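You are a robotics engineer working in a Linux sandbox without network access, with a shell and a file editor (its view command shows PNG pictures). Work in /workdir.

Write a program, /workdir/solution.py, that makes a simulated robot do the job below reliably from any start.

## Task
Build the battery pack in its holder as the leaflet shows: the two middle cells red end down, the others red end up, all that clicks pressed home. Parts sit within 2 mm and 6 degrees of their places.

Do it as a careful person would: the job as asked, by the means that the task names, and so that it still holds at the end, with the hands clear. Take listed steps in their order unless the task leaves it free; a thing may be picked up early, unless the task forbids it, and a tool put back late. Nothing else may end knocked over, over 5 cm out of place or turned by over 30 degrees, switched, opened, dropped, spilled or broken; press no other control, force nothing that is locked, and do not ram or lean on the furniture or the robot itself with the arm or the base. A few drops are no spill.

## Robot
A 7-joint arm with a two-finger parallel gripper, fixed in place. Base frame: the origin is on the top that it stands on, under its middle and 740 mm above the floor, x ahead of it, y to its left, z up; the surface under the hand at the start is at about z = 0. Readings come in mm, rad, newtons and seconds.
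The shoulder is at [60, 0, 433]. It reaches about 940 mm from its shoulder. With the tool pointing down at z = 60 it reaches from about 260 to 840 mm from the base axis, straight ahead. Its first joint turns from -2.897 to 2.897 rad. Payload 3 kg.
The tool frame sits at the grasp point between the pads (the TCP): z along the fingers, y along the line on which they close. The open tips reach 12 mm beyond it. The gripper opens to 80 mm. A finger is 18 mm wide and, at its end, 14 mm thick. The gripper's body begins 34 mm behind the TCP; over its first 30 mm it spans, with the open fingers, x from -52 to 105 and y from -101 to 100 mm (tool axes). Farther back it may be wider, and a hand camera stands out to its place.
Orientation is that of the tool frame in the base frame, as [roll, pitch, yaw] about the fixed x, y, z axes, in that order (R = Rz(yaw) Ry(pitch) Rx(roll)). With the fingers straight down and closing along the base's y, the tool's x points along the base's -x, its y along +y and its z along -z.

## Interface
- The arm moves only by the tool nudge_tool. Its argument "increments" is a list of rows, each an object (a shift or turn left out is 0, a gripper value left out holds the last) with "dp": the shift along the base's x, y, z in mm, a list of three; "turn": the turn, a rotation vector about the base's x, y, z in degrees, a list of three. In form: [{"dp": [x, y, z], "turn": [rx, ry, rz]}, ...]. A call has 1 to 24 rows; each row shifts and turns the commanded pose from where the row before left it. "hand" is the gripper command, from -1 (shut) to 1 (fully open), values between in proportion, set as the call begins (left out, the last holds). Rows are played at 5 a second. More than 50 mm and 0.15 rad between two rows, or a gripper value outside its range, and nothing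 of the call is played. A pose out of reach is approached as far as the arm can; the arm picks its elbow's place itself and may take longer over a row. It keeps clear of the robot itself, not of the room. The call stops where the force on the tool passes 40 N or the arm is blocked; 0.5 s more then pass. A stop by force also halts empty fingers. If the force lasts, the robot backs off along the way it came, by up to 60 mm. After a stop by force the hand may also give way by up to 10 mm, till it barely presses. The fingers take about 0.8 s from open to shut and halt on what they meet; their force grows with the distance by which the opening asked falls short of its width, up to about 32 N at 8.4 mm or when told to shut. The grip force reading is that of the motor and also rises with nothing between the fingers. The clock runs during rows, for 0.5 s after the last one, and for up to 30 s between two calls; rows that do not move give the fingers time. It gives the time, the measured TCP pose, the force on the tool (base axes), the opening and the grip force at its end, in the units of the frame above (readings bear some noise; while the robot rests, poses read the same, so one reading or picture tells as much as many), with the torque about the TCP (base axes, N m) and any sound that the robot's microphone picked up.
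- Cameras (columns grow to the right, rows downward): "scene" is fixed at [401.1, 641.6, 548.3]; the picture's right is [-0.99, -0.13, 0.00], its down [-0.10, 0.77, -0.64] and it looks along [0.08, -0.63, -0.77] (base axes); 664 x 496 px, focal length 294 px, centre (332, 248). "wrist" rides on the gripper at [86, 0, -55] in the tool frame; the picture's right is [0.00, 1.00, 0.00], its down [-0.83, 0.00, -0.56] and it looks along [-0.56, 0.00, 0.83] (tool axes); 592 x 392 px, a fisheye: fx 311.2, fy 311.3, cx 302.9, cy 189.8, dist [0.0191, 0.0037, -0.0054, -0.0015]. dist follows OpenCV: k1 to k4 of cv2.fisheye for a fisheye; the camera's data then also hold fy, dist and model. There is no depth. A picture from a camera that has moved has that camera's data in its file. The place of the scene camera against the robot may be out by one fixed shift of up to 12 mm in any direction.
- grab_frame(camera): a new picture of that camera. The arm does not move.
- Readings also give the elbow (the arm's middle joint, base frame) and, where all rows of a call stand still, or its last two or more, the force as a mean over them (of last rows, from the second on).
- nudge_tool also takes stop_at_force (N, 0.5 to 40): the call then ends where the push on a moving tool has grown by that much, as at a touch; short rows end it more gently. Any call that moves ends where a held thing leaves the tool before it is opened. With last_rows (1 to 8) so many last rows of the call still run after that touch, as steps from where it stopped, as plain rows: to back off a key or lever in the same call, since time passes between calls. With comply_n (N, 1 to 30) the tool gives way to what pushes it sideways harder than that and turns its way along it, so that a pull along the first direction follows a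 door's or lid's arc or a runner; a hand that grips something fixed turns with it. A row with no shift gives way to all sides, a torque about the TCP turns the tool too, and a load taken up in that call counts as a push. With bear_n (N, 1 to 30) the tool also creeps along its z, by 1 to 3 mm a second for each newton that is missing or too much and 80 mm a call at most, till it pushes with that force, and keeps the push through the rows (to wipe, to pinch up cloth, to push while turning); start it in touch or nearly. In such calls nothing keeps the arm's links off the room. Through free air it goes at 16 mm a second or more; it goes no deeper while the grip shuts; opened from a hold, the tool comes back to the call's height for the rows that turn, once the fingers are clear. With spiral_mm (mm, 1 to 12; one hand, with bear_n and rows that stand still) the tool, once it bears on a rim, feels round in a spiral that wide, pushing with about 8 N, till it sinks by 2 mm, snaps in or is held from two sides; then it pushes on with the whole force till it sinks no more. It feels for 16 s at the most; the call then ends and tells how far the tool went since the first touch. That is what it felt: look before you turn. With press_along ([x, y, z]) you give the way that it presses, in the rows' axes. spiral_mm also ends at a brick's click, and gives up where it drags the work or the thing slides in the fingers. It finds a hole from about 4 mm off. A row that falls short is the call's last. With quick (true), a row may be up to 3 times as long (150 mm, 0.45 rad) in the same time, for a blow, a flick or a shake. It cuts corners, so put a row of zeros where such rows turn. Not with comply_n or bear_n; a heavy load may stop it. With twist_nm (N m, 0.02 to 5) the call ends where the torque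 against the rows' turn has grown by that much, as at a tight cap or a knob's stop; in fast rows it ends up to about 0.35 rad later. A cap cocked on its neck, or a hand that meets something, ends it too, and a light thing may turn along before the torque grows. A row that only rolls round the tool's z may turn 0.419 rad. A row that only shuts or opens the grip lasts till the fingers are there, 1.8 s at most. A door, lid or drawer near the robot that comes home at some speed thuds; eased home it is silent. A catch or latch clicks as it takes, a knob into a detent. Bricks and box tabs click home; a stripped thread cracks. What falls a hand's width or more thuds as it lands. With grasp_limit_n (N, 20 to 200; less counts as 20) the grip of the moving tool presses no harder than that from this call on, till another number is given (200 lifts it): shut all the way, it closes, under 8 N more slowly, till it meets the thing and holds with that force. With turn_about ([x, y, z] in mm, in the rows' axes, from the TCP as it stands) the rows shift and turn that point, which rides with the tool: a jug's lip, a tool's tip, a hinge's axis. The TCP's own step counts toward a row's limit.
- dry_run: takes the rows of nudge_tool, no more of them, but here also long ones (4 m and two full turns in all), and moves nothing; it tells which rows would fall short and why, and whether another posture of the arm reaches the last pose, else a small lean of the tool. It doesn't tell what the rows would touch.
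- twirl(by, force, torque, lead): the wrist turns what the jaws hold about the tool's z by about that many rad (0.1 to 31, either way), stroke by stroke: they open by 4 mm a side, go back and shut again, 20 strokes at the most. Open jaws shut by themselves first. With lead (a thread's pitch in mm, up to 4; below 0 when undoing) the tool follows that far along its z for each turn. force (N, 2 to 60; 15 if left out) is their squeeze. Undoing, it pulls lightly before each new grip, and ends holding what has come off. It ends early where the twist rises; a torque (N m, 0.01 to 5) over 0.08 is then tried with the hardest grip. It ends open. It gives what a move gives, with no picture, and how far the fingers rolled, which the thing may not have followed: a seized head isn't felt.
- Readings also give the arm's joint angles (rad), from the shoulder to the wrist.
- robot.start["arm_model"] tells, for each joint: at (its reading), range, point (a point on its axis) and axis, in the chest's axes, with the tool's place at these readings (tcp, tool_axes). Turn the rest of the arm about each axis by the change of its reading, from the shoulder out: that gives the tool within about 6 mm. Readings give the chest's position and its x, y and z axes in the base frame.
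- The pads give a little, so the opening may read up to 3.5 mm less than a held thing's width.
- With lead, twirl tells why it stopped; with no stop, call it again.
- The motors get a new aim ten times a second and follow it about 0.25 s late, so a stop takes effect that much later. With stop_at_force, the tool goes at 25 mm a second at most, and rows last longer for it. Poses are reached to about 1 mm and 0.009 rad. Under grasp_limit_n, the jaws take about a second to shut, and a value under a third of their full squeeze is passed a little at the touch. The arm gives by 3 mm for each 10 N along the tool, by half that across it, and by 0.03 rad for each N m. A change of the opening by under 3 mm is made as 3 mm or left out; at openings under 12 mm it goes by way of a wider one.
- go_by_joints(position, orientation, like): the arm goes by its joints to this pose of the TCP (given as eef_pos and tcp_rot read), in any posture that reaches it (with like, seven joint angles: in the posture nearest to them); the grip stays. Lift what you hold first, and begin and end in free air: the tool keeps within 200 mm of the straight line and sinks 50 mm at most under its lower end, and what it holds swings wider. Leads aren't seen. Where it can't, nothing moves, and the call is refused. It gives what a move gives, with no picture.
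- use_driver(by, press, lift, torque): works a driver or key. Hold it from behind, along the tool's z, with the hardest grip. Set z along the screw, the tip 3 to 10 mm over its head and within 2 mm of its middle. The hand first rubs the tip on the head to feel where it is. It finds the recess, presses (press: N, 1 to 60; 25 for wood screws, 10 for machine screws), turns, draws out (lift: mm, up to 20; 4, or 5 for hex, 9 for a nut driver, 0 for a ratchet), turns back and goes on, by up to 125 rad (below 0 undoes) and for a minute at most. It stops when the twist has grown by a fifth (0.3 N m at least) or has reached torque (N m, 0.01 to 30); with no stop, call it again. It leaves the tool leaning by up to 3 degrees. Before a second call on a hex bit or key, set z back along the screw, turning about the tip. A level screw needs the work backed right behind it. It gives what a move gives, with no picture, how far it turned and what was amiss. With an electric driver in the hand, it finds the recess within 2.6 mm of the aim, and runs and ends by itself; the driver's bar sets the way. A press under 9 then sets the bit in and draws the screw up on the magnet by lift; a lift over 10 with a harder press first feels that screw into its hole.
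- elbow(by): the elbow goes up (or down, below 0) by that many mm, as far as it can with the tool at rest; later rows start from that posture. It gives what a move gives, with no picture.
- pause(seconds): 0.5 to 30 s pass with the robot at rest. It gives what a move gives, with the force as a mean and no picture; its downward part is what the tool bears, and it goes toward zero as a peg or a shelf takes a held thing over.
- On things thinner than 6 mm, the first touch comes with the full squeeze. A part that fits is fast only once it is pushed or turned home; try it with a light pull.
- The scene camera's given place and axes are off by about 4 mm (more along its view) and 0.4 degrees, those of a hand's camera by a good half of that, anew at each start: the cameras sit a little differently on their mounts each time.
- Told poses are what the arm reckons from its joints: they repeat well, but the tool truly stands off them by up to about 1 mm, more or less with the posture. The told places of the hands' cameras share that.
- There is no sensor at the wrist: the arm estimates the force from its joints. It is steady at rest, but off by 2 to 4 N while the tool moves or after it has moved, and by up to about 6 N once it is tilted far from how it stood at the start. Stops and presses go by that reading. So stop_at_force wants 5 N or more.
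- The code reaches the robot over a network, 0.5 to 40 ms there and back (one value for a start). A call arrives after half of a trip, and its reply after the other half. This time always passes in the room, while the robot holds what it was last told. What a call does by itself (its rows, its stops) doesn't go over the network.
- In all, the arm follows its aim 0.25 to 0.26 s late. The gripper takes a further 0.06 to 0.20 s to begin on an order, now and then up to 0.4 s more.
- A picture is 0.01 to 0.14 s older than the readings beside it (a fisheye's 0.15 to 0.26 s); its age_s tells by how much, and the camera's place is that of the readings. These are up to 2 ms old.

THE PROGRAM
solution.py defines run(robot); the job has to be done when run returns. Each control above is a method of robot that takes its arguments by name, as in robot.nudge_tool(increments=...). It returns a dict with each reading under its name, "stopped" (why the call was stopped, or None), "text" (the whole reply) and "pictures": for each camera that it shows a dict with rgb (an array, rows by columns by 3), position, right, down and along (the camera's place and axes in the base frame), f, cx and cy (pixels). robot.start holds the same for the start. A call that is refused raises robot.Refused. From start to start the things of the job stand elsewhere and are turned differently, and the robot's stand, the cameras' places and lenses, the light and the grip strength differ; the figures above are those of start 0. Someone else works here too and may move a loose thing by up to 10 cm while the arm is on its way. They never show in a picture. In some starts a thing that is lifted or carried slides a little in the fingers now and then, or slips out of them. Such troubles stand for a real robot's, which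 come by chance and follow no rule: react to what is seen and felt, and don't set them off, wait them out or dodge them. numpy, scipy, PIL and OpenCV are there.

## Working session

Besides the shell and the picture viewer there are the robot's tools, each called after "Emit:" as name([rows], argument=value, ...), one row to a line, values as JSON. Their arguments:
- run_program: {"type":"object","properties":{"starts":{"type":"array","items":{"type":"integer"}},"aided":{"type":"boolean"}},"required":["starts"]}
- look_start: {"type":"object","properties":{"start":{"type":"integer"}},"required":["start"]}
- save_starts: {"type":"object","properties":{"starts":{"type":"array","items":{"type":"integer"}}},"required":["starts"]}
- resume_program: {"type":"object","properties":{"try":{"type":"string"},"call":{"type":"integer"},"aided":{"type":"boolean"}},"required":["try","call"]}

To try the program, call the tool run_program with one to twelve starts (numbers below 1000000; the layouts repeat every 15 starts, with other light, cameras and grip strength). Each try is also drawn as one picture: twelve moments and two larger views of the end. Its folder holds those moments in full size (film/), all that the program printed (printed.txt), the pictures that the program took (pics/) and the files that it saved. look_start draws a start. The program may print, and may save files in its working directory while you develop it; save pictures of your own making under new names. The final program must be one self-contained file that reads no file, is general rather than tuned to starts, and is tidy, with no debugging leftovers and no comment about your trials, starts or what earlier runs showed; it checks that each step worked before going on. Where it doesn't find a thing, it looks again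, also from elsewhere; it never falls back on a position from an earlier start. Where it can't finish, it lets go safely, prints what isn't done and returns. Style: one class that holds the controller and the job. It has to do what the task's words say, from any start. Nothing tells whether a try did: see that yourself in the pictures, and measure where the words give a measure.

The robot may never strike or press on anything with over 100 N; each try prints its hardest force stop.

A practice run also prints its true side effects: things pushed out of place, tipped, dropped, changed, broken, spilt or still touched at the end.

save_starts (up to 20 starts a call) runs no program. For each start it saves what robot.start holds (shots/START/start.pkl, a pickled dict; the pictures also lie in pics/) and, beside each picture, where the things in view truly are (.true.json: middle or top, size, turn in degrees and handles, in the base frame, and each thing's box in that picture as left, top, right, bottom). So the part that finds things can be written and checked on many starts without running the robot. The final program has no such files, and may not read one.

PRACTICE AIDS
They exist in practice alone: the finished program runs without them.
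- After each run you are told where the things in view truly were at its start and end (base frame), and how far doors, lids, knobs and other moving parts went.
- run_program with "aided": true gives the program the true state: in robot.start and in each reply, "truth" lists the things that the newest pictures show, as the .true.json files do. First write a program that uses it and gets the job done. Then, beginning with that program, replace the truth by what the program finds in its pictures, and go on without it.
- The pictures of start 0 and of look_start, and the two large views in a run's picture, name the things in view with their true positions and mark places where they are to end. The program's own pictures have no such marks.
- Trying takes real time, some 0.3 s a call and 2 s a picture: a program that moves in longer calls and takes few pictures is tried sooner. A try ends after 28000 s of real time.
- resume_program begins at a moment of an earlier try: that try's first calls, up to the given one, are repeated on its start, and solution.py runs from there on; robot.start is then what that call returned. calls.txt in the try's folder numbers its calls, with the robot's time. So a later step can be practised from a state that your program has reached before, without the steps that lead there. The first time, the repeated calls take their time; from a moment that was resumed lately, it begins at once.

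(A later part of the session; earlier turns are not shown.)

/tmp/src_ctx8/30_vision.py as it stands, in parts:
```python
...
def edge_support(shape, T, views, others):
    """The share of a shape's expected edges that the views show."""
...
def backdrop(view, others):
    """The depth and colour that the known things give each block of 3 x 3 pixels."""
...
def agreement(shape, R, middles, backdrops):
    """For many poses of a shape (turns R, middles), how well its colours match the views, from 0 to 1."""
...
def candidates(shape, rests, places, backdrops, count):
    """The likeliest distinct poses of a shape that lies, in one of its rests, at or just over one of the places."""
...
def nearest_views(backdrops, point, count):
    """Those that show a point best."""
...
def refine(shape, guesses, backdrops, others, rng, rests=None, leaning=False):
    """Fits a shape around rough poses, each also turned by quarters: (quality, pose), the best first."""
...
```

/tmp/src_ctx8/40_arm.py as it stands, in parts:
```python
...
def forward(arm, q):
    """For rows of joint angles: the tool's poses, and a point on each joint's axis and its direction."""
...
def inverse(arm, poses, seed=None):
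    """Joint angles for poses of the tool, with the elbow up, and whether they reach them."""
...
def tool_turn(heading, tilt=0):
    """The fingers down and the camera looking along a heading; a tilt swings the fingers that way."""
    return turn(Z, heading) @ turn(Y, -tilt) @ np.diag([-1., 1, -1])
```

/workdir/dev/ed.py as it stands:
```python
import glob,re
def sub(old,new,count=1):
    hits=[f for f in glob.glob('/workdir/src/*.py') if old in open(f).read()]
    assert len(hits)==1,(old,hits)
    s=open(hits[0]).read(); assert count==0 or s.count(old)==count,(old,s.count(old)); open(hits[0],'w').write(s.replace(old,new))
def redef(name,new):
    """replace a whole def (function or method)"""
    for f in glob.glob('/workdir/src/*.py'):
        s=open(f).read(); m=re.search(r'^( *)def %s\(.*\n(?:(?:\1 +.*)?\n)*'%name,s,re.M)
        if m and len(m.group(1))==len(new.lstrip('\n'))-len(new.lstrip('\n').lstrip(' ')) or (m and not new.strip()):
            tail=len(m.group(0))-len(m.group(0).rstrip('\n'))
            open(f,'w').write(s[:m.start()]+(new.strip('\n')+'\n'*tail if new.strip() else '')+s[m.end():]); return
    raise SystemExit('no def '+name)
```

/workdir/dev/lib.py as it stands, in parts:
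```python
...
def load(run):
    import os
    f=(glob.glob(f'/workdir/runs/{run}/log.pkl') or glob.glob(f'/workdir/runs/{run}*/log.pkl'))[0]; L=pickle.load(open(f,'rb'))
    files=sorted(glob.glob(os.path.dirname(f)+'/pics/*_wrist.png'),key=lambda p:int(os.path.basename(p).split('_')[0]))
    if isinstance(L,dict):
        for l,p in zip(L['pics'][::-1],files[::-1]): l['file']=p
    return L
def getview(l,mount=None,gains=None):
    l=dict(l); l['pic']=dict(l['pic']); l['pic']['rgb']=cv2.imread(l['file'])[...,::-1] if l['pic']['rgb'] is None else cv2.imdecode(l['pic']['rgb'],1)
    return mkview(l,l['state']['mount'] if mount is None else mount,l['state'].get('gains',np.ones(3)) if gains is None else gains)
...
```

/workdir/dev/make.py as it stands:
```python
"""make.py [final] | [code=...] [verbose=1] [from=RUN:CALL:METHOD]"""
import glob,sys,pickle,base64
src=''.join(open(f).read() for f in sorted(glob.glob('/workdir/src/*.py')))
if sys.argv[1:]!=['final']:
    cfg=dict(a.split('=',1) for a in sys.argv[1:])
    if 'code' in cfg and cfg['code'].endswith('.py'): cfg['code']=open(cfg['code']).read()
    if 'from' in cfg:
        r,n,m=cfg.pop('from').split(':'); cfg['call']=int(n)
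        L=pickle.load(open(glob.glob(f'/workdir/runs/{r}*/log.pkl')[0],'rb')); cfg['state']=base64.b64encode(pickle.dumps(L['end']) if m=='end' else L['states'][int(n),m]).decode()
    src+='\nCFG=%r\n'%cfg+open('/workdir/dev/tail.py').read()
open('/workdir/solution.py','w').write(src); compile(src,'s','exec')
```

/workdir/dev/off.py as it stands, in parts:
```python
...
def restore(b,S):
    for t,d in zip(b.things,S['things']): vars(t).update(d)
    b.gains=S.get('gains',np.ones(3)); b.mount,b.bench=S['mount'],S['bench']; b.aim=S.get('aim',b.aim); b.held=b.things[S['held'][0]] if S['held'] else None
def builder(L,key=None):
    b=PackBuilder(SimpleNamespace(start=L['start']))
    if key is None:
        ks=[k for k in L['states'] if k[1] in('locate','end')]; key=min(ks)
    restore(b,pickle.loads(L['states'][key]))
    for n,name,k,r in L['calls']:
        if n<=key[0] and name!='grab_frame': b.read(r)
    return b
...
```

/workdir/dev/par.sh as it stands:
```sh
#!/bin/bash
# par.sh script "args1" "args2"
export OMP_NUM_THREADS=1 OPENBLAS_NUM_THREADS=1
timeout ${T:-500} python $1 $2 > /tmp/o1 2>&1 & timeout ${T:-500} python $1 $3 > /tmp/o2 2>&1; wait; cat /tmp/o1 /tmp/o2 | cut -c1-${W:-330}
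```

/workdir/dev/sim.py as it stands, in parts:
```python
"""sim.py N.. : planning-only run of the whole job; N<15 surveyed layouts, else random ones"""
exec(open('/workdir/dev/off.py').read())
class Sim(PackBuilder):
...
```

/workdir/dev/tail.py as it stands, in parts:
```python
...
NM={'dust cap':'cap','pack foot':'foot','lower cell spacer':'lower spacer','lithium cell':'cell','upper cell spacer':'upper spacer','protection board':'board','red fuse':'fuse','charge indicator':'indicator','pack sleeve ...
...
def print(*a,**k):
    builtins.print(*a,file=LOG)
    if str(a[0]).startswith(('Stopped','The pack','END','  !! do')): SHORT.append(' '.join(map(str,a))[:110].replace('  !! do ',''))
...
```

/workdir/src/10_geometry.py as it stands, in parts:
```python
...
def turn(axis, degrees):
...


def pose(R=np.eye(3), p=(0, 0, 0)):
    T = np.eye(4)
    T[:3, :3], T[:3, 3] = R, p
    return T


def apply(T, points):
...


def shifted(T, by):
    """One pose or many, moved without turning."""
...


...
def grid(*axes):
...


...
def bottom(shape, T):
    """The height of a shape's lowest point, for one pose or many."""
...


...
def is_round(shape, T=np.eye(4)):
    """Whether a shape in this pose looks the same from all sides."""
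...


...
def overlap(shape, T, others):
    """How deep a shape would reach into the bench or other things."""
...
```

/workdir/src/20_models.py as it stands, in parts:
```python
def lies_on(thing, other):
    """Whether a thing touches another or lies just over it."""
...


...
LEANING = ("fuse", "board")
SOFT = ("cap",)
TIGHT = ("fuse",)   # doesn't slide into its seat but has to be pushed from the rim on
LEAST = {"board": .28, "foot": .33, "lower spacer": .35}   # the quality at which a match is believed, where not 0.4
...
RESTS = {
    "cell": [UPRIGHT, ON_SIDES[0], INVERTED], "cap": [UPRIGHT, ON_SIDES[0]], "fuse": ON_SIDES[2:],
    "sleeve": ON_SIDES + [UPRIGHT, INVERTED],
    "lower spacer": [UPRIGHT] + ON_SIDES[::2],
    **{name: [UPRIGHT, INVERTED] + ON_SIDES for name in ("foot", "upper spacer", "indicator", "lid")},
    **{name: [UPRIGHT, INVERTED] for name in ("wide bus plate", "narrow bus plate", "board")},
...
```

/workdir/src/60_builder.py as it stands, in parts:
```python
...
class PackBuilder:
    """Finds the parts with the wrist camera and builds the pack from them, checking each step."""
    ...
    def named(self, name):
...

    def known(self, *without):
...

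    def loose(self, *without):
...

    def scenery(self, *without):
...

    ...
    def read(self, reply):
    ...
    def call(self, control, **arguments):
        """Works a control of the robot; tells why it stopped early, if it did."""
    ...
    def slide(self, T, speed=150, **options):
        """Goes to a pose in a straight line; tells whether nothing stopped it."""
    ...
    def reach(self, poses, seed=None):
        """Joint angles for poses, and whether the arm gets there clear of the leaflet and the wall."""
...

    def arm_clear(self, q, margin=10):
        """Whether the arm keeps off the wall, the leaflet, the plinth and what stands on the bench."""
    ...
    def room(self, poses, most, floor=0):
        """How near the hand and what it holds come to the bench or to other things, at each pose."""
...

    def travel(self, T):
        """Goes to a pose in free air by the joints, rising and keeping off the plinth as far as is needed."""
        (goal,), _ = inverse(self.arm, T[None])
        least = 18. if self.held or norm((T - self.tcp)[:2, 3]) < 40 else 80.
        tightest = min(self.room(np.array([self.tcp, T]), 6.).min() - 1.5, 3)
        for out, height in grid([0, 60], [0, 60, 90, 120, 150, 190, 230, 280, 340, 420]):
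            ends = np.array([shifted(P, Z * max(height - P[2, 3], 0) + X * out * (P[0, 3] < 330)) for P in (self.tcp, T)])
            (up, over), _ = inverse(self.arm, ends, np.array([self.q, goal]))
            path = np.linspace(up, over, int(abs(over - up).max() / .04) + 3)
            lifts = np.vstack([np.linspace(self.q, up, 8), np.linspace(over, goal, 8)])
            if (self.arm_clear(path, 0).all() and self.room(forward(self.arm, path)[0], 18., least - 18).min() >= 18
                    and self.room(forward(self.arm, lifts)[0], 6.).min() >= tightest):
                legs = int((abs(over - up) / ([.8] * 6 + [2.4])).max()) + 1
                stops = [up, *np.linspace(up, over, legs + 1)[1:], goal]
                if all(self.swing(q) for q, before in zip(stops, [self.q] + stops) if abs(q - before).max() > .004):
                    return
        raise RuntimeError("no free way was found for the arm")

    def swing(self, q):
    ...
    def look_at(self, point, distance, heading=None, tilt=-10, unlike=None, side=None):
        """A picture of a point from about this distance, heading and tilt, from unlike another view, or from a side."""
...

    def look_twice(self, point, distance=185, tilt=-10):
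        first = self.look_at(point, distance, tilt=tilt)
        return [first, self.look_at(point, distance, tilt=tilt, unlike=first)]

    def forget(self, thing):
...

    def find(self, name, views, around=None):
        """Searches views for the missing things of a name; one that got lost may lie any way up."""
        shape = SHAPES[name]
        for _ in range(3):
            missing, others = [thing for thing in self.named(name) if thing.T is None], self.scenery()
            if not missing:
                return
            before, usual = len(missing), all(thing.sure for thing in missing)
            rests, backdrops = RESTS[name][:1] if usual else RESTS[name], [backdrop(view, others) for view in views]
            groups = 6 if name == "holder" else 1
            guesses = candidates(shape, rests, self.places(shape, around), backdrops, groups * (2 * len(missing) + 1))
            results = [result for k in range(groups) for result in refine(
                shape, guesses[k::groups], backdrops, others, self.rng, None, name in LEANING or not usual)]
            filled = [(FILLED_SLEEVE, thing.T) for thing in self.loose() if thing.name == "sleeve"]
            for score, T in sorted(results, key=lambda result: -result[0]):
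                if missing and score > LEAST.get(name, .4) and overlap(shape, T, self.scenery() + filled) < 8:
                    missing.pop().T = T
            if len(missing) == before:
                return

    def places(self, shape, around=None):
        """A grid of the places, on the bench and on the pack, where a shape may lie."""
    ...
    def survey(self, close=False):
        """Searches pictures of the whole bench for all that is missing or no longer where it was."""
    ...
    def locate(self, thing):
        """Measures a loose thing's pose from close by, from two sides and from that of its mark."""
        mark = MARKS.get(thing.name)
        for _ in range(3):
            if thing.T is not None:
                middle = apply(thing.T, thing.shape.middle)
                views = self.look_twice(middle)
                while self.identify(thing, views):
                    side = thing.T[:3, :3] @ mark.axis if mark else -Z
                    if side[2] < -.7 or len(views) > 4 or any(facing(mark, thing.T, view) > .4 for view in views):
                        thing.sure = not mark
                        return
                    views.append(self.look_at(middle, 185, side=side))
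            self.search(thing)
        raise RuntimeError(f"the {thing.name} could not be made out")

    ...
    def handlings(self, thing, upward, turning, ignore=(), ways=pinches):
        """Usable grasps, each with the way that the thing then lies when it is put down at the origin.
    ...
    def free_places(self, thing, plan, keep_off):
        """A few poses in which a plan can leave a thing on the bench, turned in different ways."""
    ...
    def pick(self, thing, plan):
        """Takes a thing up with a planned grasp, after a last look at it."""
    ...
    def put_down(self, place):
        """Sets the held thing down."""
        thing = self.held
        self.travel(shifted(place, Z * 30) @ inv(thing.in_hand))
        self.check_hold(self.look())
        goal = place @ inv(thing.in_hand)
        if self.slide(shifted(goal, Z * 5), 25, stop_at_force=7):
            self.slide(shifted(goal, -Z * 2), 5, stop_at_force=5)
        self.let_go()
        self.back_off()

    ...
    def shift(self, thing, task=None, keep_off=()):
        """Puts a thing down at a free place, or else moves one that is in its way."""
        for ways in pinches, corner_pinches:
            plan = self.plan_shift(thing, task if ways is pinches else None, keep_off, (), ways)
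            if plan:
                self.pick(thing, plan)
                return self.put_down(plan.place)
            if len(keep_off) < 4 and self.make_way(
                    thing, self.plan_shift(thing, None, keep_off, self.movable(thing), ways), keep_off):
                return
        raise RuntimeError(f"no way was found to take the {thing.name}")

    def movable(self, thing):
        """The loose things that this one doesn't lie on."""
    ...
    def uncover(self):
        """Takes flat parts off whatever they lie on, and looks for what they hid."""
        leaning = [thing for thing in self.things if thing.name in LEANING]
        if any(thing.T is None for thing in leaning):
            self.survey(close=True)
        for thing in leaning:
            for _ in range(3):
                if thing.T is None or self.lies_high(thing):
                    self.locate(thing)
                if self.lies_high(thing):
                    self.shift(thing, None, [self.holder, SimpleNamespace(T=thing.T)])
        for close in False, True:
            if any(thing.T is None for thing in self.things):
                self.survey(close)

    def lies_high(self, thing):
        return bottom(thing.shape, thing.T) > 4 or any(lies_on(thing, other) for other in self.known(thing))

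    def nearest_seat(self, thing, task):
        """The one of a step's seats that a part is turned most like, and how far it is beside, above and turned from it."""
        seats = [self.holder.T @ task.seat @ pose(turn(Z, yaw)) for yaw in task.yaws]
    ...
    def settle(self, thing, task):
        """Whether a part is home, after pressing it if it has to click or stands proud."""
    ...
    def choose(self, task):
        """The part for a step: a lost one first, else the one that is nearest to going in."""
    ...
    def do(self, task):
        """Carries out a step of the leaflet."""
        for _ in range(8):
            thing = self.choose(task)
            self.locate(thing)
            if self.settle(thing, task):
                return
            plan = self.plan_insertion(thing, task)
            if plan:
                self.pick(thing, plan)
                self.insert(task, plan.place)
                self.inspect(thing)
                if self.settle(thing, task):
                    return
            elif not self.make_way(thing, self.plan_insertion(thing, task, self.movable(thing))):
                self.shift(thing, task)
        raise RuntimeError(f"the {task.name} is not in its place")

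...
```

View /tmp/a.png

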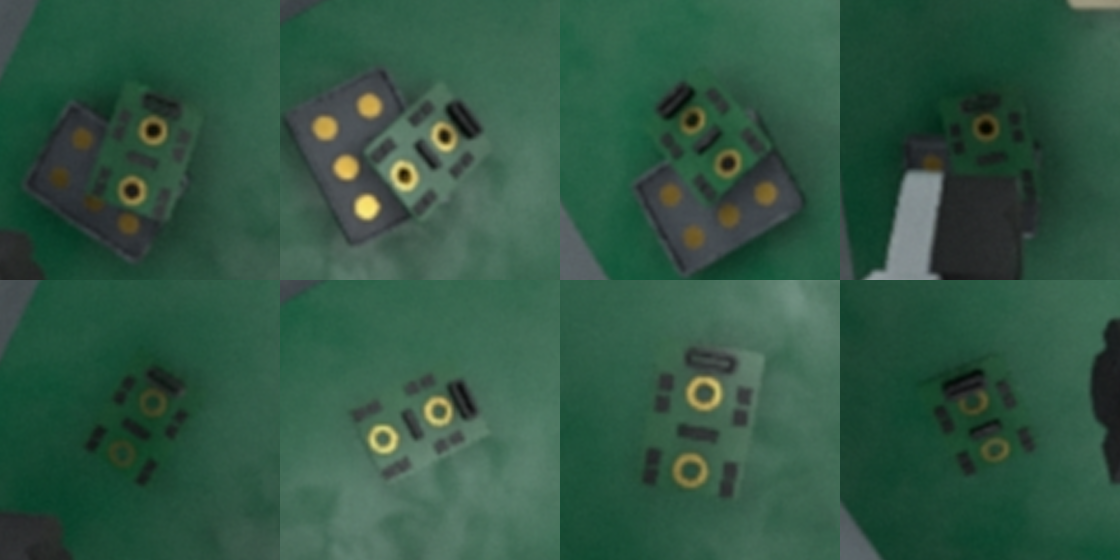

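```bash
cd /workdir && cat > dev/mkset.py <<'E'
"""cache survey cases for the detectors: /tmp/set.pkl"""
exec(open('/workdir/dev/off.py').read())
cases=[]
for d in sorted(glob.glob('/workdir/runs/02[589]_*')):
    r=d.split('/')[-1]; L=load(r); ks=sorted(k for k in L['states'] if k[1]=='survey'); allk=sorted({k[0] for k in L['states']})
    for k in ks if r=='029_start67' else ks[:1]:
        end=min(n for n in allk if n>k[0]); ls=[l for l in L['pics'] if k[0]<l['n']<=end]
        if not ls or ls[0]['pic']['rgb'] is not None and 0: continue
        S=pickle.loads(L['states'][[q for q in L['states'] if q[0]==end][0]])
        tr=[t for l in ls for t in l['truth'] or []]
        cases.append(dict(run=r,n=k[0],ls=ls,S=S,start=L['start'],truth=tr))
        bt=[t for t in tr if t['name']=='protection board'][:1]
        print(len(cases)-1,r,k[0],len(ls),[(t['centre'],t['tilt']) for t in bt],end=' ; ')
pickle.dump(cases,open('/workdir/dev/set.pkl','wb'))
E
timeout 300 python dev/mkset.py | fold -w 220
cat > dev/bt.py <<'E'
exec(open('/workdir/dev/off.py').read())
cases=pickle.load(open('/workdir/dev/set.pkl','rb')); name='board'
for i in map(int,sys.argv[1:]):
    c=cases[i]; b=PackBuilder(SimpleNamespace(start=c['start'])); restore(b,c['S']); t=b.named(name)[0]; t.T=None; t0=time.time()
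    views=[getview(l,b.mount,b.gains) for l in c['ls']]; tr=[u for u in c['truth'] if NM.get(u['name'])==name][0]
    others=b.scenery(); bd=[backdrop(v,others) for v in views]
    g=candidates(t.shape,RESTS[name][:1] if t.sure else RESTS[name],b.places(t.shape),bd,3)
    res=refine(t.shape,g,bd,others,b.rng,None,True)
    d=lambda T:norm(apply(T,t.shape.middle)-tr['centre'])
    good=[r for r in res if d(r[1])<15]; bad=[r[0] for r in res if d(r[1])>=15 and overlap(t.shape,r[1],others)<8]
    s=''
    if good:
        q,T=good[0]; near=nearest_views(bd,apply(T,t.shape.middle),3)
        s='q %.2f d %.0f up %.0f col %.2f edge %.2f'%(q,d(T),T[2,2],agreement(t.shape,T[None,:3,:3],apply(T,t.shape.middle)[None],near)[0],edge_support(t.shape,T,[n.view for n in near],others))
    print(i,c['run'][-2:],'z%.0f'%tr['centre'][2],'cands',[round(d(T)) for T in g],s,'| false %.2f'%max(bad,default=0),'%.0fs'%(time.time()-t0),flush=True)
E
```

```text
0 025_start30 38 8 [([472.0, 197.0, 14.0], 15)] ; 1 025_start33 37 8 [([414.0, 288.0, 15.0], 6)] ; 2 025_start36 37 8 [([580.0, 205.0, 6.0], 2)] ; 3 025_start38 37 8 [([348.0, -266.0, 13.0], 21)] ; 4 025_start39 38 8 [([
589.0, -154.0, 5.0], 0)] ; 5 025_start43 38 8 [([517.0, -298.0, 10.0], 15)] ; 6 028_start46 37 8 [([468.0, 59.0, 21.0], 10)] ; 7 028_start47 37 8 [([855.0, -249.0, 5.0], 0)] ; 8 028_start48 38 8 [([414.0, 287.0, 15.0], 6
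)] ; 9 028_start49 38 8 [([550.0, 99.0, 5.0], 0)] ; 10 028_start50 38 8 [([464.0, -357.0, 5.0], 0)] ; 11 028_start51 37 8 [([580.0, 204.0, 6.0], 2)] ; 12 028_start52 37 8 [([579.0, 39.0, 16.0], 18)] ; 13 028_start53 38 8
 [([348.0, -266.0, 13.0], 21)] ; 14 028_start55 39 8 [([330.0, -414.0, 5.0], 0)] ; 15 028_start56 39 8 [([431.0, -124.0, 5.0], 0)] ; 16 029_start60 37 8 [([472.0, 197.0, 14.0], 15)] ; 17 029_start61 39 8 [([468.0, 59.0, 
21.0], 10)] ; 18 029_start62 37 8 [([855.0, -249.0, 5.0], 0)] ; 19 029_start63 38 8 [([414.0, 288.0, 15.0], 6)] ; 20 029_start64 37 8 [([550.0, 99.0, 5.0], 0)] ; 21 029_start65 39 8 [([464.0, -357.0, 5.0], 0)] ; 22 029_s
tart66 37 8 [([580.0, 204.0, 6.0], 2)] ; 23 029_start67 37 8 [([579.0, 39.0, 16.0], 18)] ; 24 029_start67 94 8 [([579.0, 39.0, 16.0], 18)] ; 25 029_start67 666 8 [([579.0, 45.0, 5.0], 0)] ; 26 029_start67 877 8 [([579.0,
 45.0, 5.0], 0)] ; 27 029_start67 904 15 [([579.0, 45.0, 5.0], 0)] ; 28 029_start67 963 8 [([579.0, 45.0, 5.0], 0)] ; 29 029_start67 991 15 [([579.0, 45.0, 5.0], 0)] ; 30 029_start67 1058 8 [([579.0, 45.0, 5.0], 0)] ; 31
 029_start67 1087 15 [([579.0, 45.0, 5.0], 0)] ; 32 029_start67 1143 8 [([579.0, 45.0, 5.0], 0)] ; 33 029_start67 1180 8 [([579.0, 45.0, 5.0], 0)] ; 34 029_start67 1208 15 [([579.0, 45.0, 5.0], 0)] ; 35 029_start67 1271 
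8 [([579.0, 45.0, 5.0], 0)] ; 36 029_start67 1299 17 [([579.0, 45.0, 5.0], 0)] ; 37 029_start68 38 8 [([348.0, -266.0, 13.0], 21)] ; 38 029_start69 39 8 [([589.0, -154.0, 5.0], 0)] ; 39 029_start72 38 8 [([567.0, -286.0,
 19.0], 21)] ; 40 029_start74 38 8 [([595.0, 59.0, 5.0], 0)] ; 
```

```bash
cd /workdir && T=560 dev/par.sh dev/bt.py "25 26 27 28 29 30 32 4 7 9 10 14" "15 18 20 21 38 40 0 1 2 3 5 6 39"
```

```text
25 67 z5 cands [8, 32] q 0.21 d 6 up -1 col 0.60 edge 0.36 | false 0.15 7s
26 67 z5 cands [6, 34] q 0.22 d 9 up -1 col 0.60 edge 0.36 | false 0.14 6s
27 67 z5 cands [8, 34, 48] q 0.19 d 7 up -1 col 0.57 edge 0.33 | false 0.12 9s
28 67 z5 cands [17, 31, 337] q 0.26 d 9 up -1 col 0.59 edge 0.44 | false 0.13 7s
29 67 z5 cands [13, 31, 245] q 0.24 d 6 up -1 col 0.59 edge 0.40 | false 0.19 8s
30 67 z5 cands [12, 32, 343] q 0.20 d 6 up -1 col 0.61 edge 0.38 | false 0.16 6s
32 67 z5 cands [8, 32, 343] q 0.25 d 8 up -1 col 0.63 edge 0.40 | false 0.23 6s
4 39 z5 cands [4, 38, 248] q 0.44 d 1 up 1 col 0.64 edge 0.69 | false 0.18 6s
7 47 z5 cands [18, 28] q 0.42 d 0 up 1 col 0.58 edge 0.72 | false 0.19 5s
9 49 z5 cands [5, 38, 267] q 0.45 d 1 up 1 col 0.62 edge 0.73 | false 0.20 6s
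10 50 z5 cands [20, 20, 325] q 0.36 d 1 up 1 col 0.65 edge 0.56 | false 0.22 5s
14 55 z5 cands [3, 406] q 0.46 d 1 up 1 col 0.68 edge 0.67 | false 0.11 4s
15 56 z5 cands [10, 30, 132] q 0.50 d 0 up 1 col 0.71 edge 0.70 | false 0.16 6s
18 62 z5 cands [20, 26] q 0.36 d 2 up 1 col 0.56 edge 0.65 | false 0.16 5s
20 64 z5 cands [5, 38, 257] q 0.43 d 1 up 1 col 0.67 edge 0.64 | false 0.20 6s
21 65 z5 cands [20, 20] q 0.45 d 1 up 1 col 0.68 edge 0.67 | false 0.20 6s
38 69 z5 cands [5, 258, 37] q 0.38 d 1 up 1 col 0.52 edge 0.72 | false 0.17 6s
40 74 z5 cands [2, 40, 292] q 0.40 d 1 up 1 col 0.61 edge 0.65 | false 0.09 5s
0 30 z14 cands [4, 170] q 0.53 d 1 up 1 col 0.74 edge 0.77 | false 0.11 4s
1 33 z15 cands [7, 35, 390] q 0.55 d 1 up 1 col 0.76 edge 0.77 | false 0.20 8s
2 36 z6 cands [2] q 0.43 d 1 up 1 col 0.71 edge 0.61 | false 0.10 4s
3 38 z13 cands [11, 31, 38] q 0.45 d 1 up 1 col 0.72 edge 0.67 | false 0.20 7s
5 43 z10 cands [7, 557, 600] q 0.58 d 1 up 1 col 0.74 edge 0.83 | false 0.11 5s
6 46 z21 cands [7, 298] q 0.46 d 3 up 1 col 0.60 edge 0.83 | false 0.09 4s
39 72 z19 cands [7, 33, 175] q 0.50 d 0 up 1 col 0.71 edge 0.76 | false 0.16 7s
```

```bash
cd /workdir && timeout 60 python - <<'E'
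exec(open('/workdir/dev/ed.py').read())
sub('''            rests, backdrops = RESTS[name][:1] if usual else RESTS[name], [backdrop(view, others) for view in views]
            groups = 6 if name == "holder" else 1
            guesses = candidates(shape, rests, self.places(shape, around), backdrops, groups * (2 * len(missing) + 1))
            results = [result for k in range(groups) for result in refine(
                shape, guesses[k::groups], backdrops, others, self.rng, None, name in LEANING or not usual)]
''','''            backdrops, groups, results = [backdrop(view, others) for view in views], 6 if name == "holder" else 1, []
            for rests in filter(None, (RESTS[name][:1], [] if usual else RESTS[name][1:])):
                guesses = candidates(shape, rests, self.places(shape, around), backdrops, groups * (2 * before + 1))
                for k in range(groups):
                    results += refine(shape, guesses[k::groups], backdrops, others, self.rng, None, name in LEANING or not usual)
''')
E
sed -i 's/^    g=candidates.*/    g=[]; res=[]\n    for rests in filter(None,(RESTS[name][:1],[] if t.sure else RESTS[name][1:])): h=candidates(t.shape,rests,b.places(t.shape),bd,3); g+=h; res+=refine(t.shape,h,bd,others,b.rng,None,True)/; s/^    res=refine.*/    res.sort(key=lambda r:-r[0])/' dev/bt.py
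T=300 dev/par.sh dev/bt.py "25 26 27 28" "29 30 32 33"
cut -c1-190 runs/029_start60/log.txt | sed -n '3,60p' | grep -v "line_up"
cat > /tmp/tr.py <<'E'
exec(open('/workdir/dev/off.py').read())
L=load('029_start67'); b=builder(L,(664,'locate')); t=b.named('upper spacer')[0]; print(b.tcp[:3,3],b.q,t.T[:3,3],b.arm_clear(b.q[None],0),b.room(b.tcp[None],30.))
def travel(T):
    s=b; print('goal',T[:3,3])
    (goal,), _ = inverse(s.arm, T[None]); print(goal)
    least = 18. if s.held or norm((T - s.tcp)[:2, 3]) < 40 else 80.
    tightest = min(s.room(np.array([s.tcp, T]), 6.).min() - 1.5, 3)
    for out, height in grid([0, 60], [0, 120,  190, 280, 420]):
        ends = np.array([shifted(P, Z * max(height - P[2, 3], 0) + X * out * (P[0, 3] < 330)) for P in (s.tcp, T)])
        (up, over), ok = inverse(s.arm, ends, np.array([s.q, goal]))
        path = np.linspace(up, over, int(abs(over - up).max() / .04) + 3)
        lifts = np.vstack([np.linspace(s.q, up, 8), np.linspace(over, goal, 8)])
        print(out,height,ok,s.arm_clear(path,0).mean(),s.room(forward(s.arm, path)[0], 18., least - 18).min(),s.room(forward(s.arm, lifts)[0], 6.).round(),tightest)
    raise SystemExit
b.travel=travel; b.look_at(apply(t.T,t.shape.middle),185)
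E
timeout 100 python /tmp/tr.py
```

```text
25 67 z5 cands [12, 32, 8, 32] q 0.42 d 1 up 1 col 0.67 edge 0.62 | false 0.15 10s
26 67 z5 cands [12, 32, 6, 34] q 0.42 d 2 up 1 col 0.66 edge 0.63 | false 0.12 9s
27 67 z5 cands [12, 32, 8, 34, 48] q 0.50 d 1 up 1 col 0.72 edge 0.70 | false 0.20 13s
28 67 z5 cands [12, 32, 338, 17, 31, 337] q 0.43 d 1 up 1 col 0.66 edge 0.65 | false 0.19 11s
29 67 z5 cands [18, 22, 13, 31, 245] q 0.50 d 1 up 1 col 0.69 edge 0.72 | false 0.20 14s
30 67 z5 cands [6, 338, 36, 12, 32, 343] q 0.42 d 1 up 1 col 0.67 edge 0.63 | false 0.22 9s
32 67 z5 cands [6, 36, 338, 8, 32, 343] q 0.43 d 1 up 1 col 0.67 edge 0.64 | false 0.09 11s
33 67 z5 cands [8, 34, 12, 32] q 0.47 d 1 up 1 col 0.67 edge 0.65 | false 0.12 9s
  locate@65 board c=[472.7 196.8  13.9] up=[ 0.23 -0.08  0.97] yaw 32.0 truth d=[ 0.7 -0.2 -0.1] yaw 32.0 tilt 15 [9s]
  plan_shift@73 w 4 gap 6 tcp(part) [ 5.6 -0.  15.3] tilt 14 cam +5 -> [247. 355.   0.] up [-0. -0.  1.] 
  pick@73 w 3.6 off [ 0.3  0.  -0.4] [ 0.1 -0.2 -0.1] 
    check_hold@88 sup 0.69 [-0.2 -0.  -0.2] [ 0.2  0.  -0. ] true [ 0.2  0.6 -0.3]
=== do 0 foot call 92 t 156
  locate@92 foot c=[352.1 338.5   5.7] up=[ 0. -0.  1.] yaw -97.4 truth d=[ 0.1 -0.5 -0.3] yaw -97.0 tilt 0 
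  plan_insertion@100 w 74 gap 6 tcp(part) [-0.  -0.  20.3] tilt 0 cam +0 -> [550. 195.  10.] up [-0. -0.  1.] 
  pick@100 w 72.9 off [ 0.2 -0.   0.1] [-0.   0.1  0. ] 
      111 go_by_joints {} [531.  218.  119.2] F [ 1.2  1.3 -1.7] w 28.6 the held thing left the tool; the comman 
  !! insert the foot slipped out of the fingers
  !! do the foot slipped out of the fingers
=== do 0 foot call 112 t 184
  search@112 foot c=[495.  288.8   5.6] up=[-0. -0. -1.] yaw 28.2 [8s]
  locate@112 foot c=[494.5 288.8   5.7] up=[ 0.  0. -1.] yaw -151.6 [18s]
  plan_shift@126 w 56 gap 6 tcp(part) [-20.3   0.   -6.1] tilt 38 cam +38 -> [371. 279.  37.] up [-1.  0.  0.] [5s]
  pick@126 w 55.2 off [-0.1 -0.1  0.1] [-0.1 -0.   0.2] 
    check_hold@144 sup 0.93 [-0.1  0.2  0.1] [ 0.3  0.5 -0. ] true [ 1.5 -0.  -1.3]
  locate@148 foot c=[374.2 276.1  37.3] up=[-1. -0.  0.] yaw 113.7 truth d=[0.2 0.1 0.3] yaw -50.0 tilt 90 
  plan_insertion@158 w 74 gap 6 tcp(part) [-0.  -0.  20.3] tilt 0 cam -0 -> [550. 195.  10.] up [-0. -0.  1.] 
  plan_insertion@158 w 56 gap 6 tcp(part) [-1.5  0.  17.2] tilt 8 cam +7 -> [550. 195.  10.] up [-0. -0.  1.] 
  plan_shift@158 w 56 gap 6 tcp(part) [-8.7  0.  14.2] tilt 45 cam -45 -> [358. 307.   2.] up [ 0. -0.  1.] 
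  pick@158 w 55.6 off [ 0.6  0.  -0.1] [ 0.2  0.  -0.1] 
    check_hold@175 sup 0.37 [ 0.  0. -0.] [-0.1 -0.1  0.2] true [-0.  -0.1 -1.7]
  search@187 foot c=[358.8 307.9   4.9] up=[-0.  0. -1.] yaw 139.3 [4s]
  locate@179 foot c=[358.4 307.6   5.6] up=[ 0.  0. -1.] yaw -40.9 [21s]
  plan_shift@202 w 56 gap 6 tcp(part) [-10.9   0.   -5.4] tilt 45 cam +45 -> [371. 279.  37.] up [-1.  0.  0.] 
  pick@202 w 55.4 off [-0.2  0.  -0.2] [0.2 0.  0.1] 
    check_hold@220 sup 0.90 [0.  0.2 0.1] [-0.2  0.3  0.4] true [ 1.2  0.2 -0.9]
  locate@224 foot c=[374.6 275.   37.3] up=[-1.  0.  0.] yaw 131.6 truth d=[0.6 0.  0.3] yaw -49.0 tilt 90 
  plan_insertion@232 w 56 gap 6 tcp(part) [ 0.  -0.  16.3] tilt 0 cam -0 -> [550. 195.  10.] up [-0. -0.  1.] 
  plan_insertion@232 w 56 gap 6 tcp(part) [-0.   0.  16.3] tilt 0 cam -0 -> [550. 195.  10.] up [0. 0. 1.] 
  plan_shift@232 w 56 gap 6 tcp(part) [-6.   0.  15.8] tilt 60 cam +60 -> [422. 227.   1.] up [ 0. -0.  1.] [4s]
  pick@232 w 55.2 off [ 0.3 -0.   0.3] [-0.  -0.1  0.2] 
    check_hold@250 sup 0.62 [-0.4  0.1 -0.2] [ 0.2  0.  -0.2] true [ 0.8  0.1 -0.2]
  search@262 foot c=[422.7 226.9   5. ] up=[-0.  0. -1.] yaw -60.0 truth d=[ 0.7 -1.1 -1. ] yaw -60.0 tilt 180 
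  locate@254 foot c=[422.2 227.2   5.6] up=[-0.  0. -1.] yaw -59.8 truth d=[ 0.2 -0.8 -0.4] yaw -60.0 tilt 180 [21s]
  plan_shift@275 w 56 gap 6 tcp(part) [ 0.   0.  -3.3] tilt 0 cam -0 -> [374. 275.  11.] up [ 0.  0. -1.] [6s]
  pick@275 w 55.2 off [-0.  -0.  -0.4] [-0.1 -0.1  0.2] 
    check_hold@290 sup 0.88 [-0.1  0.1  0. ] [ 0.2 -0.1 -0.1] true [ 0.3  0.3 -0.3]
  locate@294 foot c=[374.1 275.1   5.6] up=[ 0. -0. -1.] yaw -139.4 [6s]
  plan_shift@301 w 74 gap 6 tcp(part) [ 0.  27.9 -5.4] tilt 45 cam +45 -> [378. 271.  28.] up [0. 1. 0.] 
  pick@301 w 73.3 off [-0.1 -0.1  0.2] [-0.1 -0.1  0.1] 
    check_hold@319 sup 0.81 [-0.2  0.2  0. ] [ 0.3 -0.2  0.3] true [0.4 0.1 0.1]
  locate@323 foot c=[374.4 274.1  28.3] up=[0. 1. 0.] yaw -137.3 truth d=[ 0.4 -0.9  0.3] yaw -137.0 tilt 90 [5s]
  plan_insertion@331 w 56 gap 6 tcp(part) [-0.   0.  16.3] tilt 0 cam -0 -> [550. 195.  10.] up [0. 0. 1.] 
  plan_insertion@331 w 56 gap 6 tcp(part) [-0.   0.  16.3] tilt 0 cam -0 -> [550. 195.  10.] up [0. 0. 1.] 
  plan_shift@331 w 74 gap 6 tcp(part) [ 0.   5.2 14.6] tilt 60 cam +60 -> [359. 355.   2.] up [ 0. -0.  1.] [5s]
  pick@331 w 73.5 off [-0.1 -0.   0.1] [-0.1 -0.1 -0.1] 
      342 go_by_joints {} [367.9 279.5  90.4] F [ 4.   1.  -0.1] w 27.7 the held thing left the tool; the comman 
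  !! put_down the foot slipped out of the fingers
  !! do the foot slipped out of the fingers
=== do 0 foot call 343 t 522
  search@343 foot c=[391.9 252.7   4. ] up=[ 0.  0. -1.] yaw -137.4 truth d=[-1.1 -0.3 -2. ] yaw -137.0 tilt 0 
  locate@343 foot c=[393.4 252.5   5.7] up=[0. 0. 1.] yaw 42.9 truth d=[ 0.4 -0.5 -0.3] yaw -137.0 tilt 0 [11s]
  plan_insertion@357 w 56 gap 6 tcp(part) [-0.   0.  16.3] tilt 0 cam -0 -> [550. 195.  10.] up [0. 0. 1.] 
  pick@357 w 55.2 off [ 0.1 -0.   0.7] [-0.1 -0.2 -0. ] 
    check_hold@370 sup 0.84 [-0.2  0.1 -0.1] [ 0.  -0.3  0. ] true [0.6 0.8 0.5]
[ 126.  -218.8  149.9] [ 0.46  0.68 -1.42  2.98  1.48  0.93 -0.13] [ 137.3  -205.4    -0.33] [ True] [30.]
goal [ 137.93 -204.64  106.75]
[-0.98  0.28  0.01  2.92  1.62  0.16 -0.34]
0.0 0.0 [ True  True] 1.0 0.48081414861634836 [6. 6. 6. 6. 6. 6. 6. 6. 6. 6. 6. 6. 6. 6. 6. 6.] 3
0.0 120.0 [ True  True] 1.0 -5.756107779811261 [6. 6. 6. 6. 6. 6. 6. 6. 6. 6. 6. 6. 6. 6. 6. 6.] 3
0.0 190.0 [False False] 1.0 11.289909113362045 [6. 6. 6. 6. 6. 6. 6. 6. 6. 6. 6. 6. 6. 6. 6. 6.] 3
0.0 280.0 [False False] 1.0 -28.994884373722893 [6. 6. 6. 6. 6. 6. 6. 6. 6. 6. 6. 6. 6. 6. 6. 6.] 3
0.0 420.0 [ True  True] 1.0 -4.148885655870195 [6. 6. 6. 6. 6. 6. 6. 6. 6. 6. 6. 6. 6. 6. 6. 6.] 3
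60.0 0.0 [ True  True] 1.0 6.038061364965467 [6. 6. 6. 6. 6. 6. 6. 6. 6. 6. 6. 6. 6. 6. 6. 6.] 3
60.0 120.0 [ True  True] 1.0 -1.5943140460892593 [6. 6. 6. 6. 6. 6. 6. 6. 6. 6. 6. 6. 6. 6. 6. 6.] 3
60.0 190.0 [ True False] 1.0 8.07712962447455 [6. 6. 6. 6. 6. 6. 6. 6. 6. 6. 6. 6. 6. 6. 6. 6.] 3
60.0 280.0 [ True False] 1.0 -25.212555722319983 [6. 6. 6. 6. 6. 6. 6. 6. 6. 6. 6. 6. 6. 6. 6. 6.] 3
60.0 420.0 [ True  True] 1.0 11.676892546380632 [6. 6. 6. 6. 6. 6. 6. 6. 6. 6. 6. 6. 6. 6. 6. 6.] 3
```

```bash
cd /workdir && timeout 60 python - <<'E'
exec(open('/workdir/dev/ed.py').read())
sub('''SOFT = ("cap",)
''','''ONE_SIDED = ("foot", "upper spacer", "indicator", "lid")   # standing on edge, these hide from above which way they face
SOFT = ("cap",)
''')
sub('''for name in ("foot", "upper spacer", "indicator", "lid")},''','''for name in ONE_SIDED},''')
sub('''    def look_twice(self, point, distance=185, tilt=-10):
        first = self.look_at(point, distance, tilt=tilt)
''','''    def look_twice(self, point, distance=185, tilt=-10, side=None):
        first = self.look_at(point, distance, tilt=tilt, side=side)
''')
sub('''                middle = apply(thing.T, thing.shape.middle)
                views = self.look_twice(middle)
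''','''                middle, on_edge = apply(thing.T, thing.shape.middle), thing.name in ONE_SIDED and abs(thing.T[2, 2]) < .5
                views = self.look_twice(middle, side=thing.T[:3, 2] if on_edge else None)
''')
sub('''    def travel(self, T):
''','''    def travel(self, T, detour=True):
''')
sub('''        raise RuntimeError("no free way was found for the arm")
''','''        if not detour:
            raise RuntimeError("no free way was found for the arm")
        self.travel(pose(tool_turn(0), (450, 0, 400)), False)
        self.travel(T, False)
''')
sub('''        if self.slide(shifted(goal, Z * 5), 25, stop_at_force=7):
            self.slide(shifted(goal, -Z * 2), 5, stop_at_force=5)
''','''        if self.slide(shifted(goal, Z * 15), 25, stop_at_force=7):
            self.slide(shifted(goal, -Z * 2), 6, stop_at_force=5)
''')
redef('uncover','''
    def tip_out(self, thing):
        """Tips the foot, if a thing lies in it, till that falls out low over a free place; tells whether it did."""
        foot = self.named("foot")[0]
        if thing is foot or not foot.loose or foot.T is None or not lies_on(thing, foot):
            return False
        self.locate(foot)
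        for plan in self.handlings(foot, -1, True):
            for place in self.free_places(foot, plan, [self.holder]):
                tools = shifted(place @ plan.G, Z * 80) @ np.array([pose(turn(Y, a)) for a in (-90, -30, 30, 90)])
                lean = (tools @ inv(plan.G))[:, 2, 2]
                tools = tools[[lean.argmax(), 1 + lean[1:3].argmin()]]
                if self.reach(tools)[1].all():
                    self.pick(foot, plan)
                    self.forget(thing)
                    thing.last = place[:3, 3]
                    for T in tools:
                        self.travel(T)
                    self.call("pause", seconds=1)
                    self.put_down(foot.origin)
                    return True
        return False

    def lay_aside(self, thing):
        """Takes a part off whatever it lies on."""
        for _ in range(8):
            self.locate(thing)
            if not self.lies_high(thing):
                return
            self.shift(thing, None, [self.holder, SimpleNamespace(T=thing.T)])
        raise RuntimeError(f"the {thing.name} could not be laid aside")

    def uncover(self):
        """Takes flat parts off whatever they lie on, and looks for what they hid."""
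        leaning = [thing for thing in self.things if thing.name in LEANING]
        if any(thing.T is None for thing in leaning):
            self.survey(close=True)
        for thing in leaning:
            if thing.T is None or self.lies_high(thing):
                self.lay_aside(thing)
        for close in False, True:
            if any(thing.T is None for thing in self.things):
                self.survey(close)
''')
redef('lies_high','''
    def lies_high(self, thing):
        return (bottom(thing.shape, thing.T) > 4 or (abs(thing.T[2, :3]).max() < .994 and not is_round(thing.shape))
                or any(lies_on(thing, other) for other in self.known(thing)))
''')
sub('''                return
        raise RuntimeError(f"no way was found to take the {thing.name}")
''','''                return
        if not self.tip_out(thing):
            raise RuntimeError(f"no way was found to take the {thing.name}")
''')
sub('''            thing = self.choose(task)
            self.locate(thing)
''','''            thing = self.choose(task)
            for other in self.loose(thing):
                if norm((other.T - self.holder.T)[:2, 3]) < 50 or (other.name in LEANING and lies_on(other, thing)):
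                    self.lay_aside(other)
            self.locate(thing)
''')
E
sed -n '/def do(self/,/def recover/p' src/60_builder.py
```

```text
    def do(self, task):
        """Carries out a step of the leaflet."""
        for _ in range(8):
            thing = self.choose(task)
            for other in self.loose(thing):
                if norm((other.T - self.holder.T)[:2, 3]) < 50 or (other.name in LEANING and lies_on(other, thing)):
                    self.lay_aside(other)
            self.locate(thing)
            if self.settle(thing, task):
                return
            plan = self.plan_insertion(thing, task)
            if plan:
                self.pick(thing, plan)
                self.insert(task, plan.place)
                self.inspect(thing)
                if self.settle(thing, task):
                    return
            elif not self.make_way(thing, self.plan_insertion(thing, task, self.movable(thing))):
                self.shift(thing, task)
        raise RuntimeError(f"the {task.name} is not in its place")

    def recover(self):
```

```bash
cd /workdir && timeout 60 python - <<'E'
exec(open('/workdir/dev/ed.py').read())
sub('''            for other in self.loose(thing):
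                if norm((other.T - self.holder.T)[:2, 3]) < 50 or (other.name in LEANING and lies_on(other, thing)):
                    self.lay_aside(other)
            self.locate(thing)
            if self.settle(thing, task):
''','''            self.locate(thing)
            for other in self.loose(thing):
                if norm((other.T - self.holder.T)[:2, 3]) < 50 or (other.name in LEANING and lies_on(other, thing)):
                    self.lay_aside(other)
                    self.locate(thing)
            if self.settle(thing, task):
''')
E
cat > /tmp/code.py <<'E'
f=b.named('fuse')[0]; b.locate(f); print('tip',b.tip_out(f)); b.lay_aside(f); b.locate(b.named('foot')[0])
E
python dev/make.py code=/tmp/code.py from=029_start66:88:locate; sed -n 86,90p runs/029_start66/calls.txt | cut -c1-150
```

```text
86 151.1 s pause
87 151.2 s grab_frame
88 156.2 s nudge_tool
89 157.2 s go_by_joints
90 158.2 s pause
```

Emit:
resume_program(try="029_start66", call=88, aided=true)

```text
start 66: the program ran to its end; ended at 274 s after 86 calls; force stops 0; side effects: none; picture: runs/030_start66/film.png
truly, at the start (base frame, mm): pack foot middle [651.0, -42.0, 6.0], turned -30.0 degrees; lower cell spacer middle [548.0, -99.0, 10.0], turned -27.0 degrees; lithium cell middle [292.0, -136.0, 33.0], turned 109.0 degrees; lithium cell middle [209.0, 245.0, 33.0], turned 30.0 degrees; lithium cell middle [332.0, -131.0, 33.0], turned -62.0 degrees; lithium cell middle [325.0, 228.0, 33.0], turned 109.0 degrees; lithium cell middle [451.0, -76.0, 33.0], turned 8.0 degrees; lithium cell middle [394.0, 223.0, 33.0], turned -82.0 degrees; upper cell spacer middle [878.0, 153.0, 7.0], turned -142.0 degrees; wide bus plate middle [560.0, 168.0, 8.0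], turned 62.0 degrees; narrow bus plate middle [464.0, 141.0, 8.0], turned 16.0 degrees; insulating plate middle [228.0, -7.0, 18.0], turned 3.0 degrees; protection board middle [580.0, 204.0, 6.0], turned -117.0 degrees; red fuse middle [647.0, -61.0, 11.0], turned 60.0 degrees; charge indicator middle [195.0, 95.0, 7.0], turned 41.0 degrees; pack sleeve middle [876.0, -45.0, 28.0], turned -176.0 degrees
truly, at the end (base frame, mm): pack foot middle [651.0, -42.0, 6.0], turned -30.0 degrees; lower cell spacer middle [548.0, -99.0, 10.0], turned -27.0 degrees; lithium cell middle [292.0, -136.0, 33.0], turned 109.0 degrees; lithium cell middle [209.0, 245.0, 33.0], turned 30.0 degrees; lithium cell middle [332.0, -131.0, 33.0], turned -62.0 degrees; lithium cell middle [325.0, 228.0, 33.0], turned 109.0 degrees; lithium cell middle [451.0, -76.0, 33.0], turned 8.0 degrees; lithium cell middle [394.0, 223.0, 33.0], turned -82.0 degrees; upper cell spacer middle [878.0, 153.0, 7.0], turned -142.0 degrees; wide bus plate middle [560.0, 168.0, 8.0], turned 62.0 degrees; narrow bus plate middle [464.0, 141.0, 8.0], turned 16.0 degrees; insulating plate middle [228.0, -7.0, 18.0], turned 3.0 degrees; protection board middle [580.0, 204.0, 6.0], turned -117.0 degrees; red fuse middle [677.0, 70.0, 3.0], turned -127.0 degrees; charge indicator middle [195.0, 95.0, 7.0], turned 41.0 degrees; pack sleeve middle [876.0, -45.0, 28.0], turned -176.0 degrees
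END calls 174 real 101 wait 84 sim 274
```

```bash
cd /workdir && cut -c1-200 runs/030_start66/log.txt; timeout 60 python - <<'E'
exec(open('/workdir/dev/off.py').read())
L=load('030_start66')
for n,name,k,r in L['calls']:
    if name=='go_by_joints' and 105<n<125: print(n,r['eef_pos'],Rotation.from_euler('xyz',r['tcp_rot']).as_matrix()[2].round(2),r['joint angles'],r.get('heard'))
E
```

```text
  locate@88 fuse c=[642.  -48.5   9.3] up=[ 1. -0. -0.] yaw -43.3 truth d=[-1.  -0.5  0.3] yaw -166.0 tilt 90 
  locate@94 foot c=[650.7 -42.3   5.3] up=[-0. -0.  1.] yaw 149.7 truth d=[-0.3 -0.3 -0.7] yaw -30.0 tilt 0 
  pick@100 w 55.4 off [-0.7 -0.   0.3] [-0.1  0.1 -0. ] 
      118 go_by_joints {} [ 722.1 -116.8  189.9] F [-1.1 -1.6 -0.2] w 55.4  heard: thud
    check_hold@125 sup 0.94 [-0.   0.1 -0.1] [ 0.  -0.  -0.1] true [-0.4 -0.  -0.4]
tip True
  search@129 fuse c=[642.3 -84.7   2.6] up=[ 1. -0. -0.] yaw 0.7 truth d=[-0.7  0.3 -0.4] yaw -159.0 tilt 90 
  locate@129 fuse c=[642.5 -84.6   2.3] up=[ 1. -0.  0.] yaw -129.4 truth d=[-0.5  0.4 -0.7] yaw -159.0 tilt 90 [6s]
  plan_shift@143 w 25 gap 6 tcp(part) [10.8  0.2 10. ] tilt 0 cam -0 -> [670.  63.   2.] up [ 1. -0.  0.] 
  pick@143 w 22.1 off [ 0.2  0.1 -1.4] [ 0.2 -0.1 -0.3] 
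    check_hold@158 sup 0.87 [-0.1  0.3 -0. ] [-0.3 -0.1 -0. ] true [-0.5 -0.2 -0.5]
  locate@162 fuse c=[676.5  70.1   2.4] up=[ 1. -0.  0.] yaw -104.6 truth d=[-0.5  0.1 -0.6] yaw -127.0 tilt 90 
  locate@168 foot c=[651.  -42.5   5.2] up=[-0.  0.  1.] yaw -30.1 truth d=[ 0.  -0.5 -0.8] yaw -30.0 tilt 0 
END calls 174 real 101 wait 84 sim 274
113 [683.6, -107.9, 76.9] [ 0.48 -0.05 -0.88] [-0.089, 1.037, -0.012, 1.358, -0.283, 1.189, -0.321] None
114 [721.6, -116.5, 137.0] [ 0.61 -0.   -0.79] [0.005, 0.871, -0.058, 1.569, -0.777, 0.955, -0.906] None
115 [721.2, -116.2, 190.1] [ 0.61 -0.   -0.79] [0.003, 0.763, -0.047, 1.614, -0.756, 1.007, -0.953] None
116 [655.4, -130.2, 127.7] [ 0.14  0.44 -0.89] [-0.175, 0.883, -0.01, 1.491, -0.106, 1.234, -1.435] None
117 [656.5, -95.4, 122.4] [-0.58  0.48 -0.66] [-0.349, 0.995, 0.021, 1.379, 0.55, 1.45, -1.922] None
118 [722.1, -116.8, 189.9] [-0.99  0.   -0.13] [-0.518, 1.119, 0.051, 1.248, 1.204, 1.684, -2.4] thud
119 [721.3, -116.8, 136.5] [-0.99  0.   -0.13] [-0.52, 1.257, 0.059, 1.133, 1.189, 1.672, -2.421] None
121 [680.4, -59.7, 95.5] [-0.09  0.84 -0.53] [-0.347, 1.173, 0.044, 1.183, 0.693, 1.555, -1.072] None
122 [667.8, -52.3, 90.0] [ 0.61  0.   -0.79] [-0.161, 1.084, 0.003, 1.237, 0.22, 1.443, 0.271] None
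123 [668.7, -52.8, 47.9] [ 0.61  0.   -0.79] [-0.161, 1.189, 0.005, 1.159, 0.22, 1.417, 0.265] None
```

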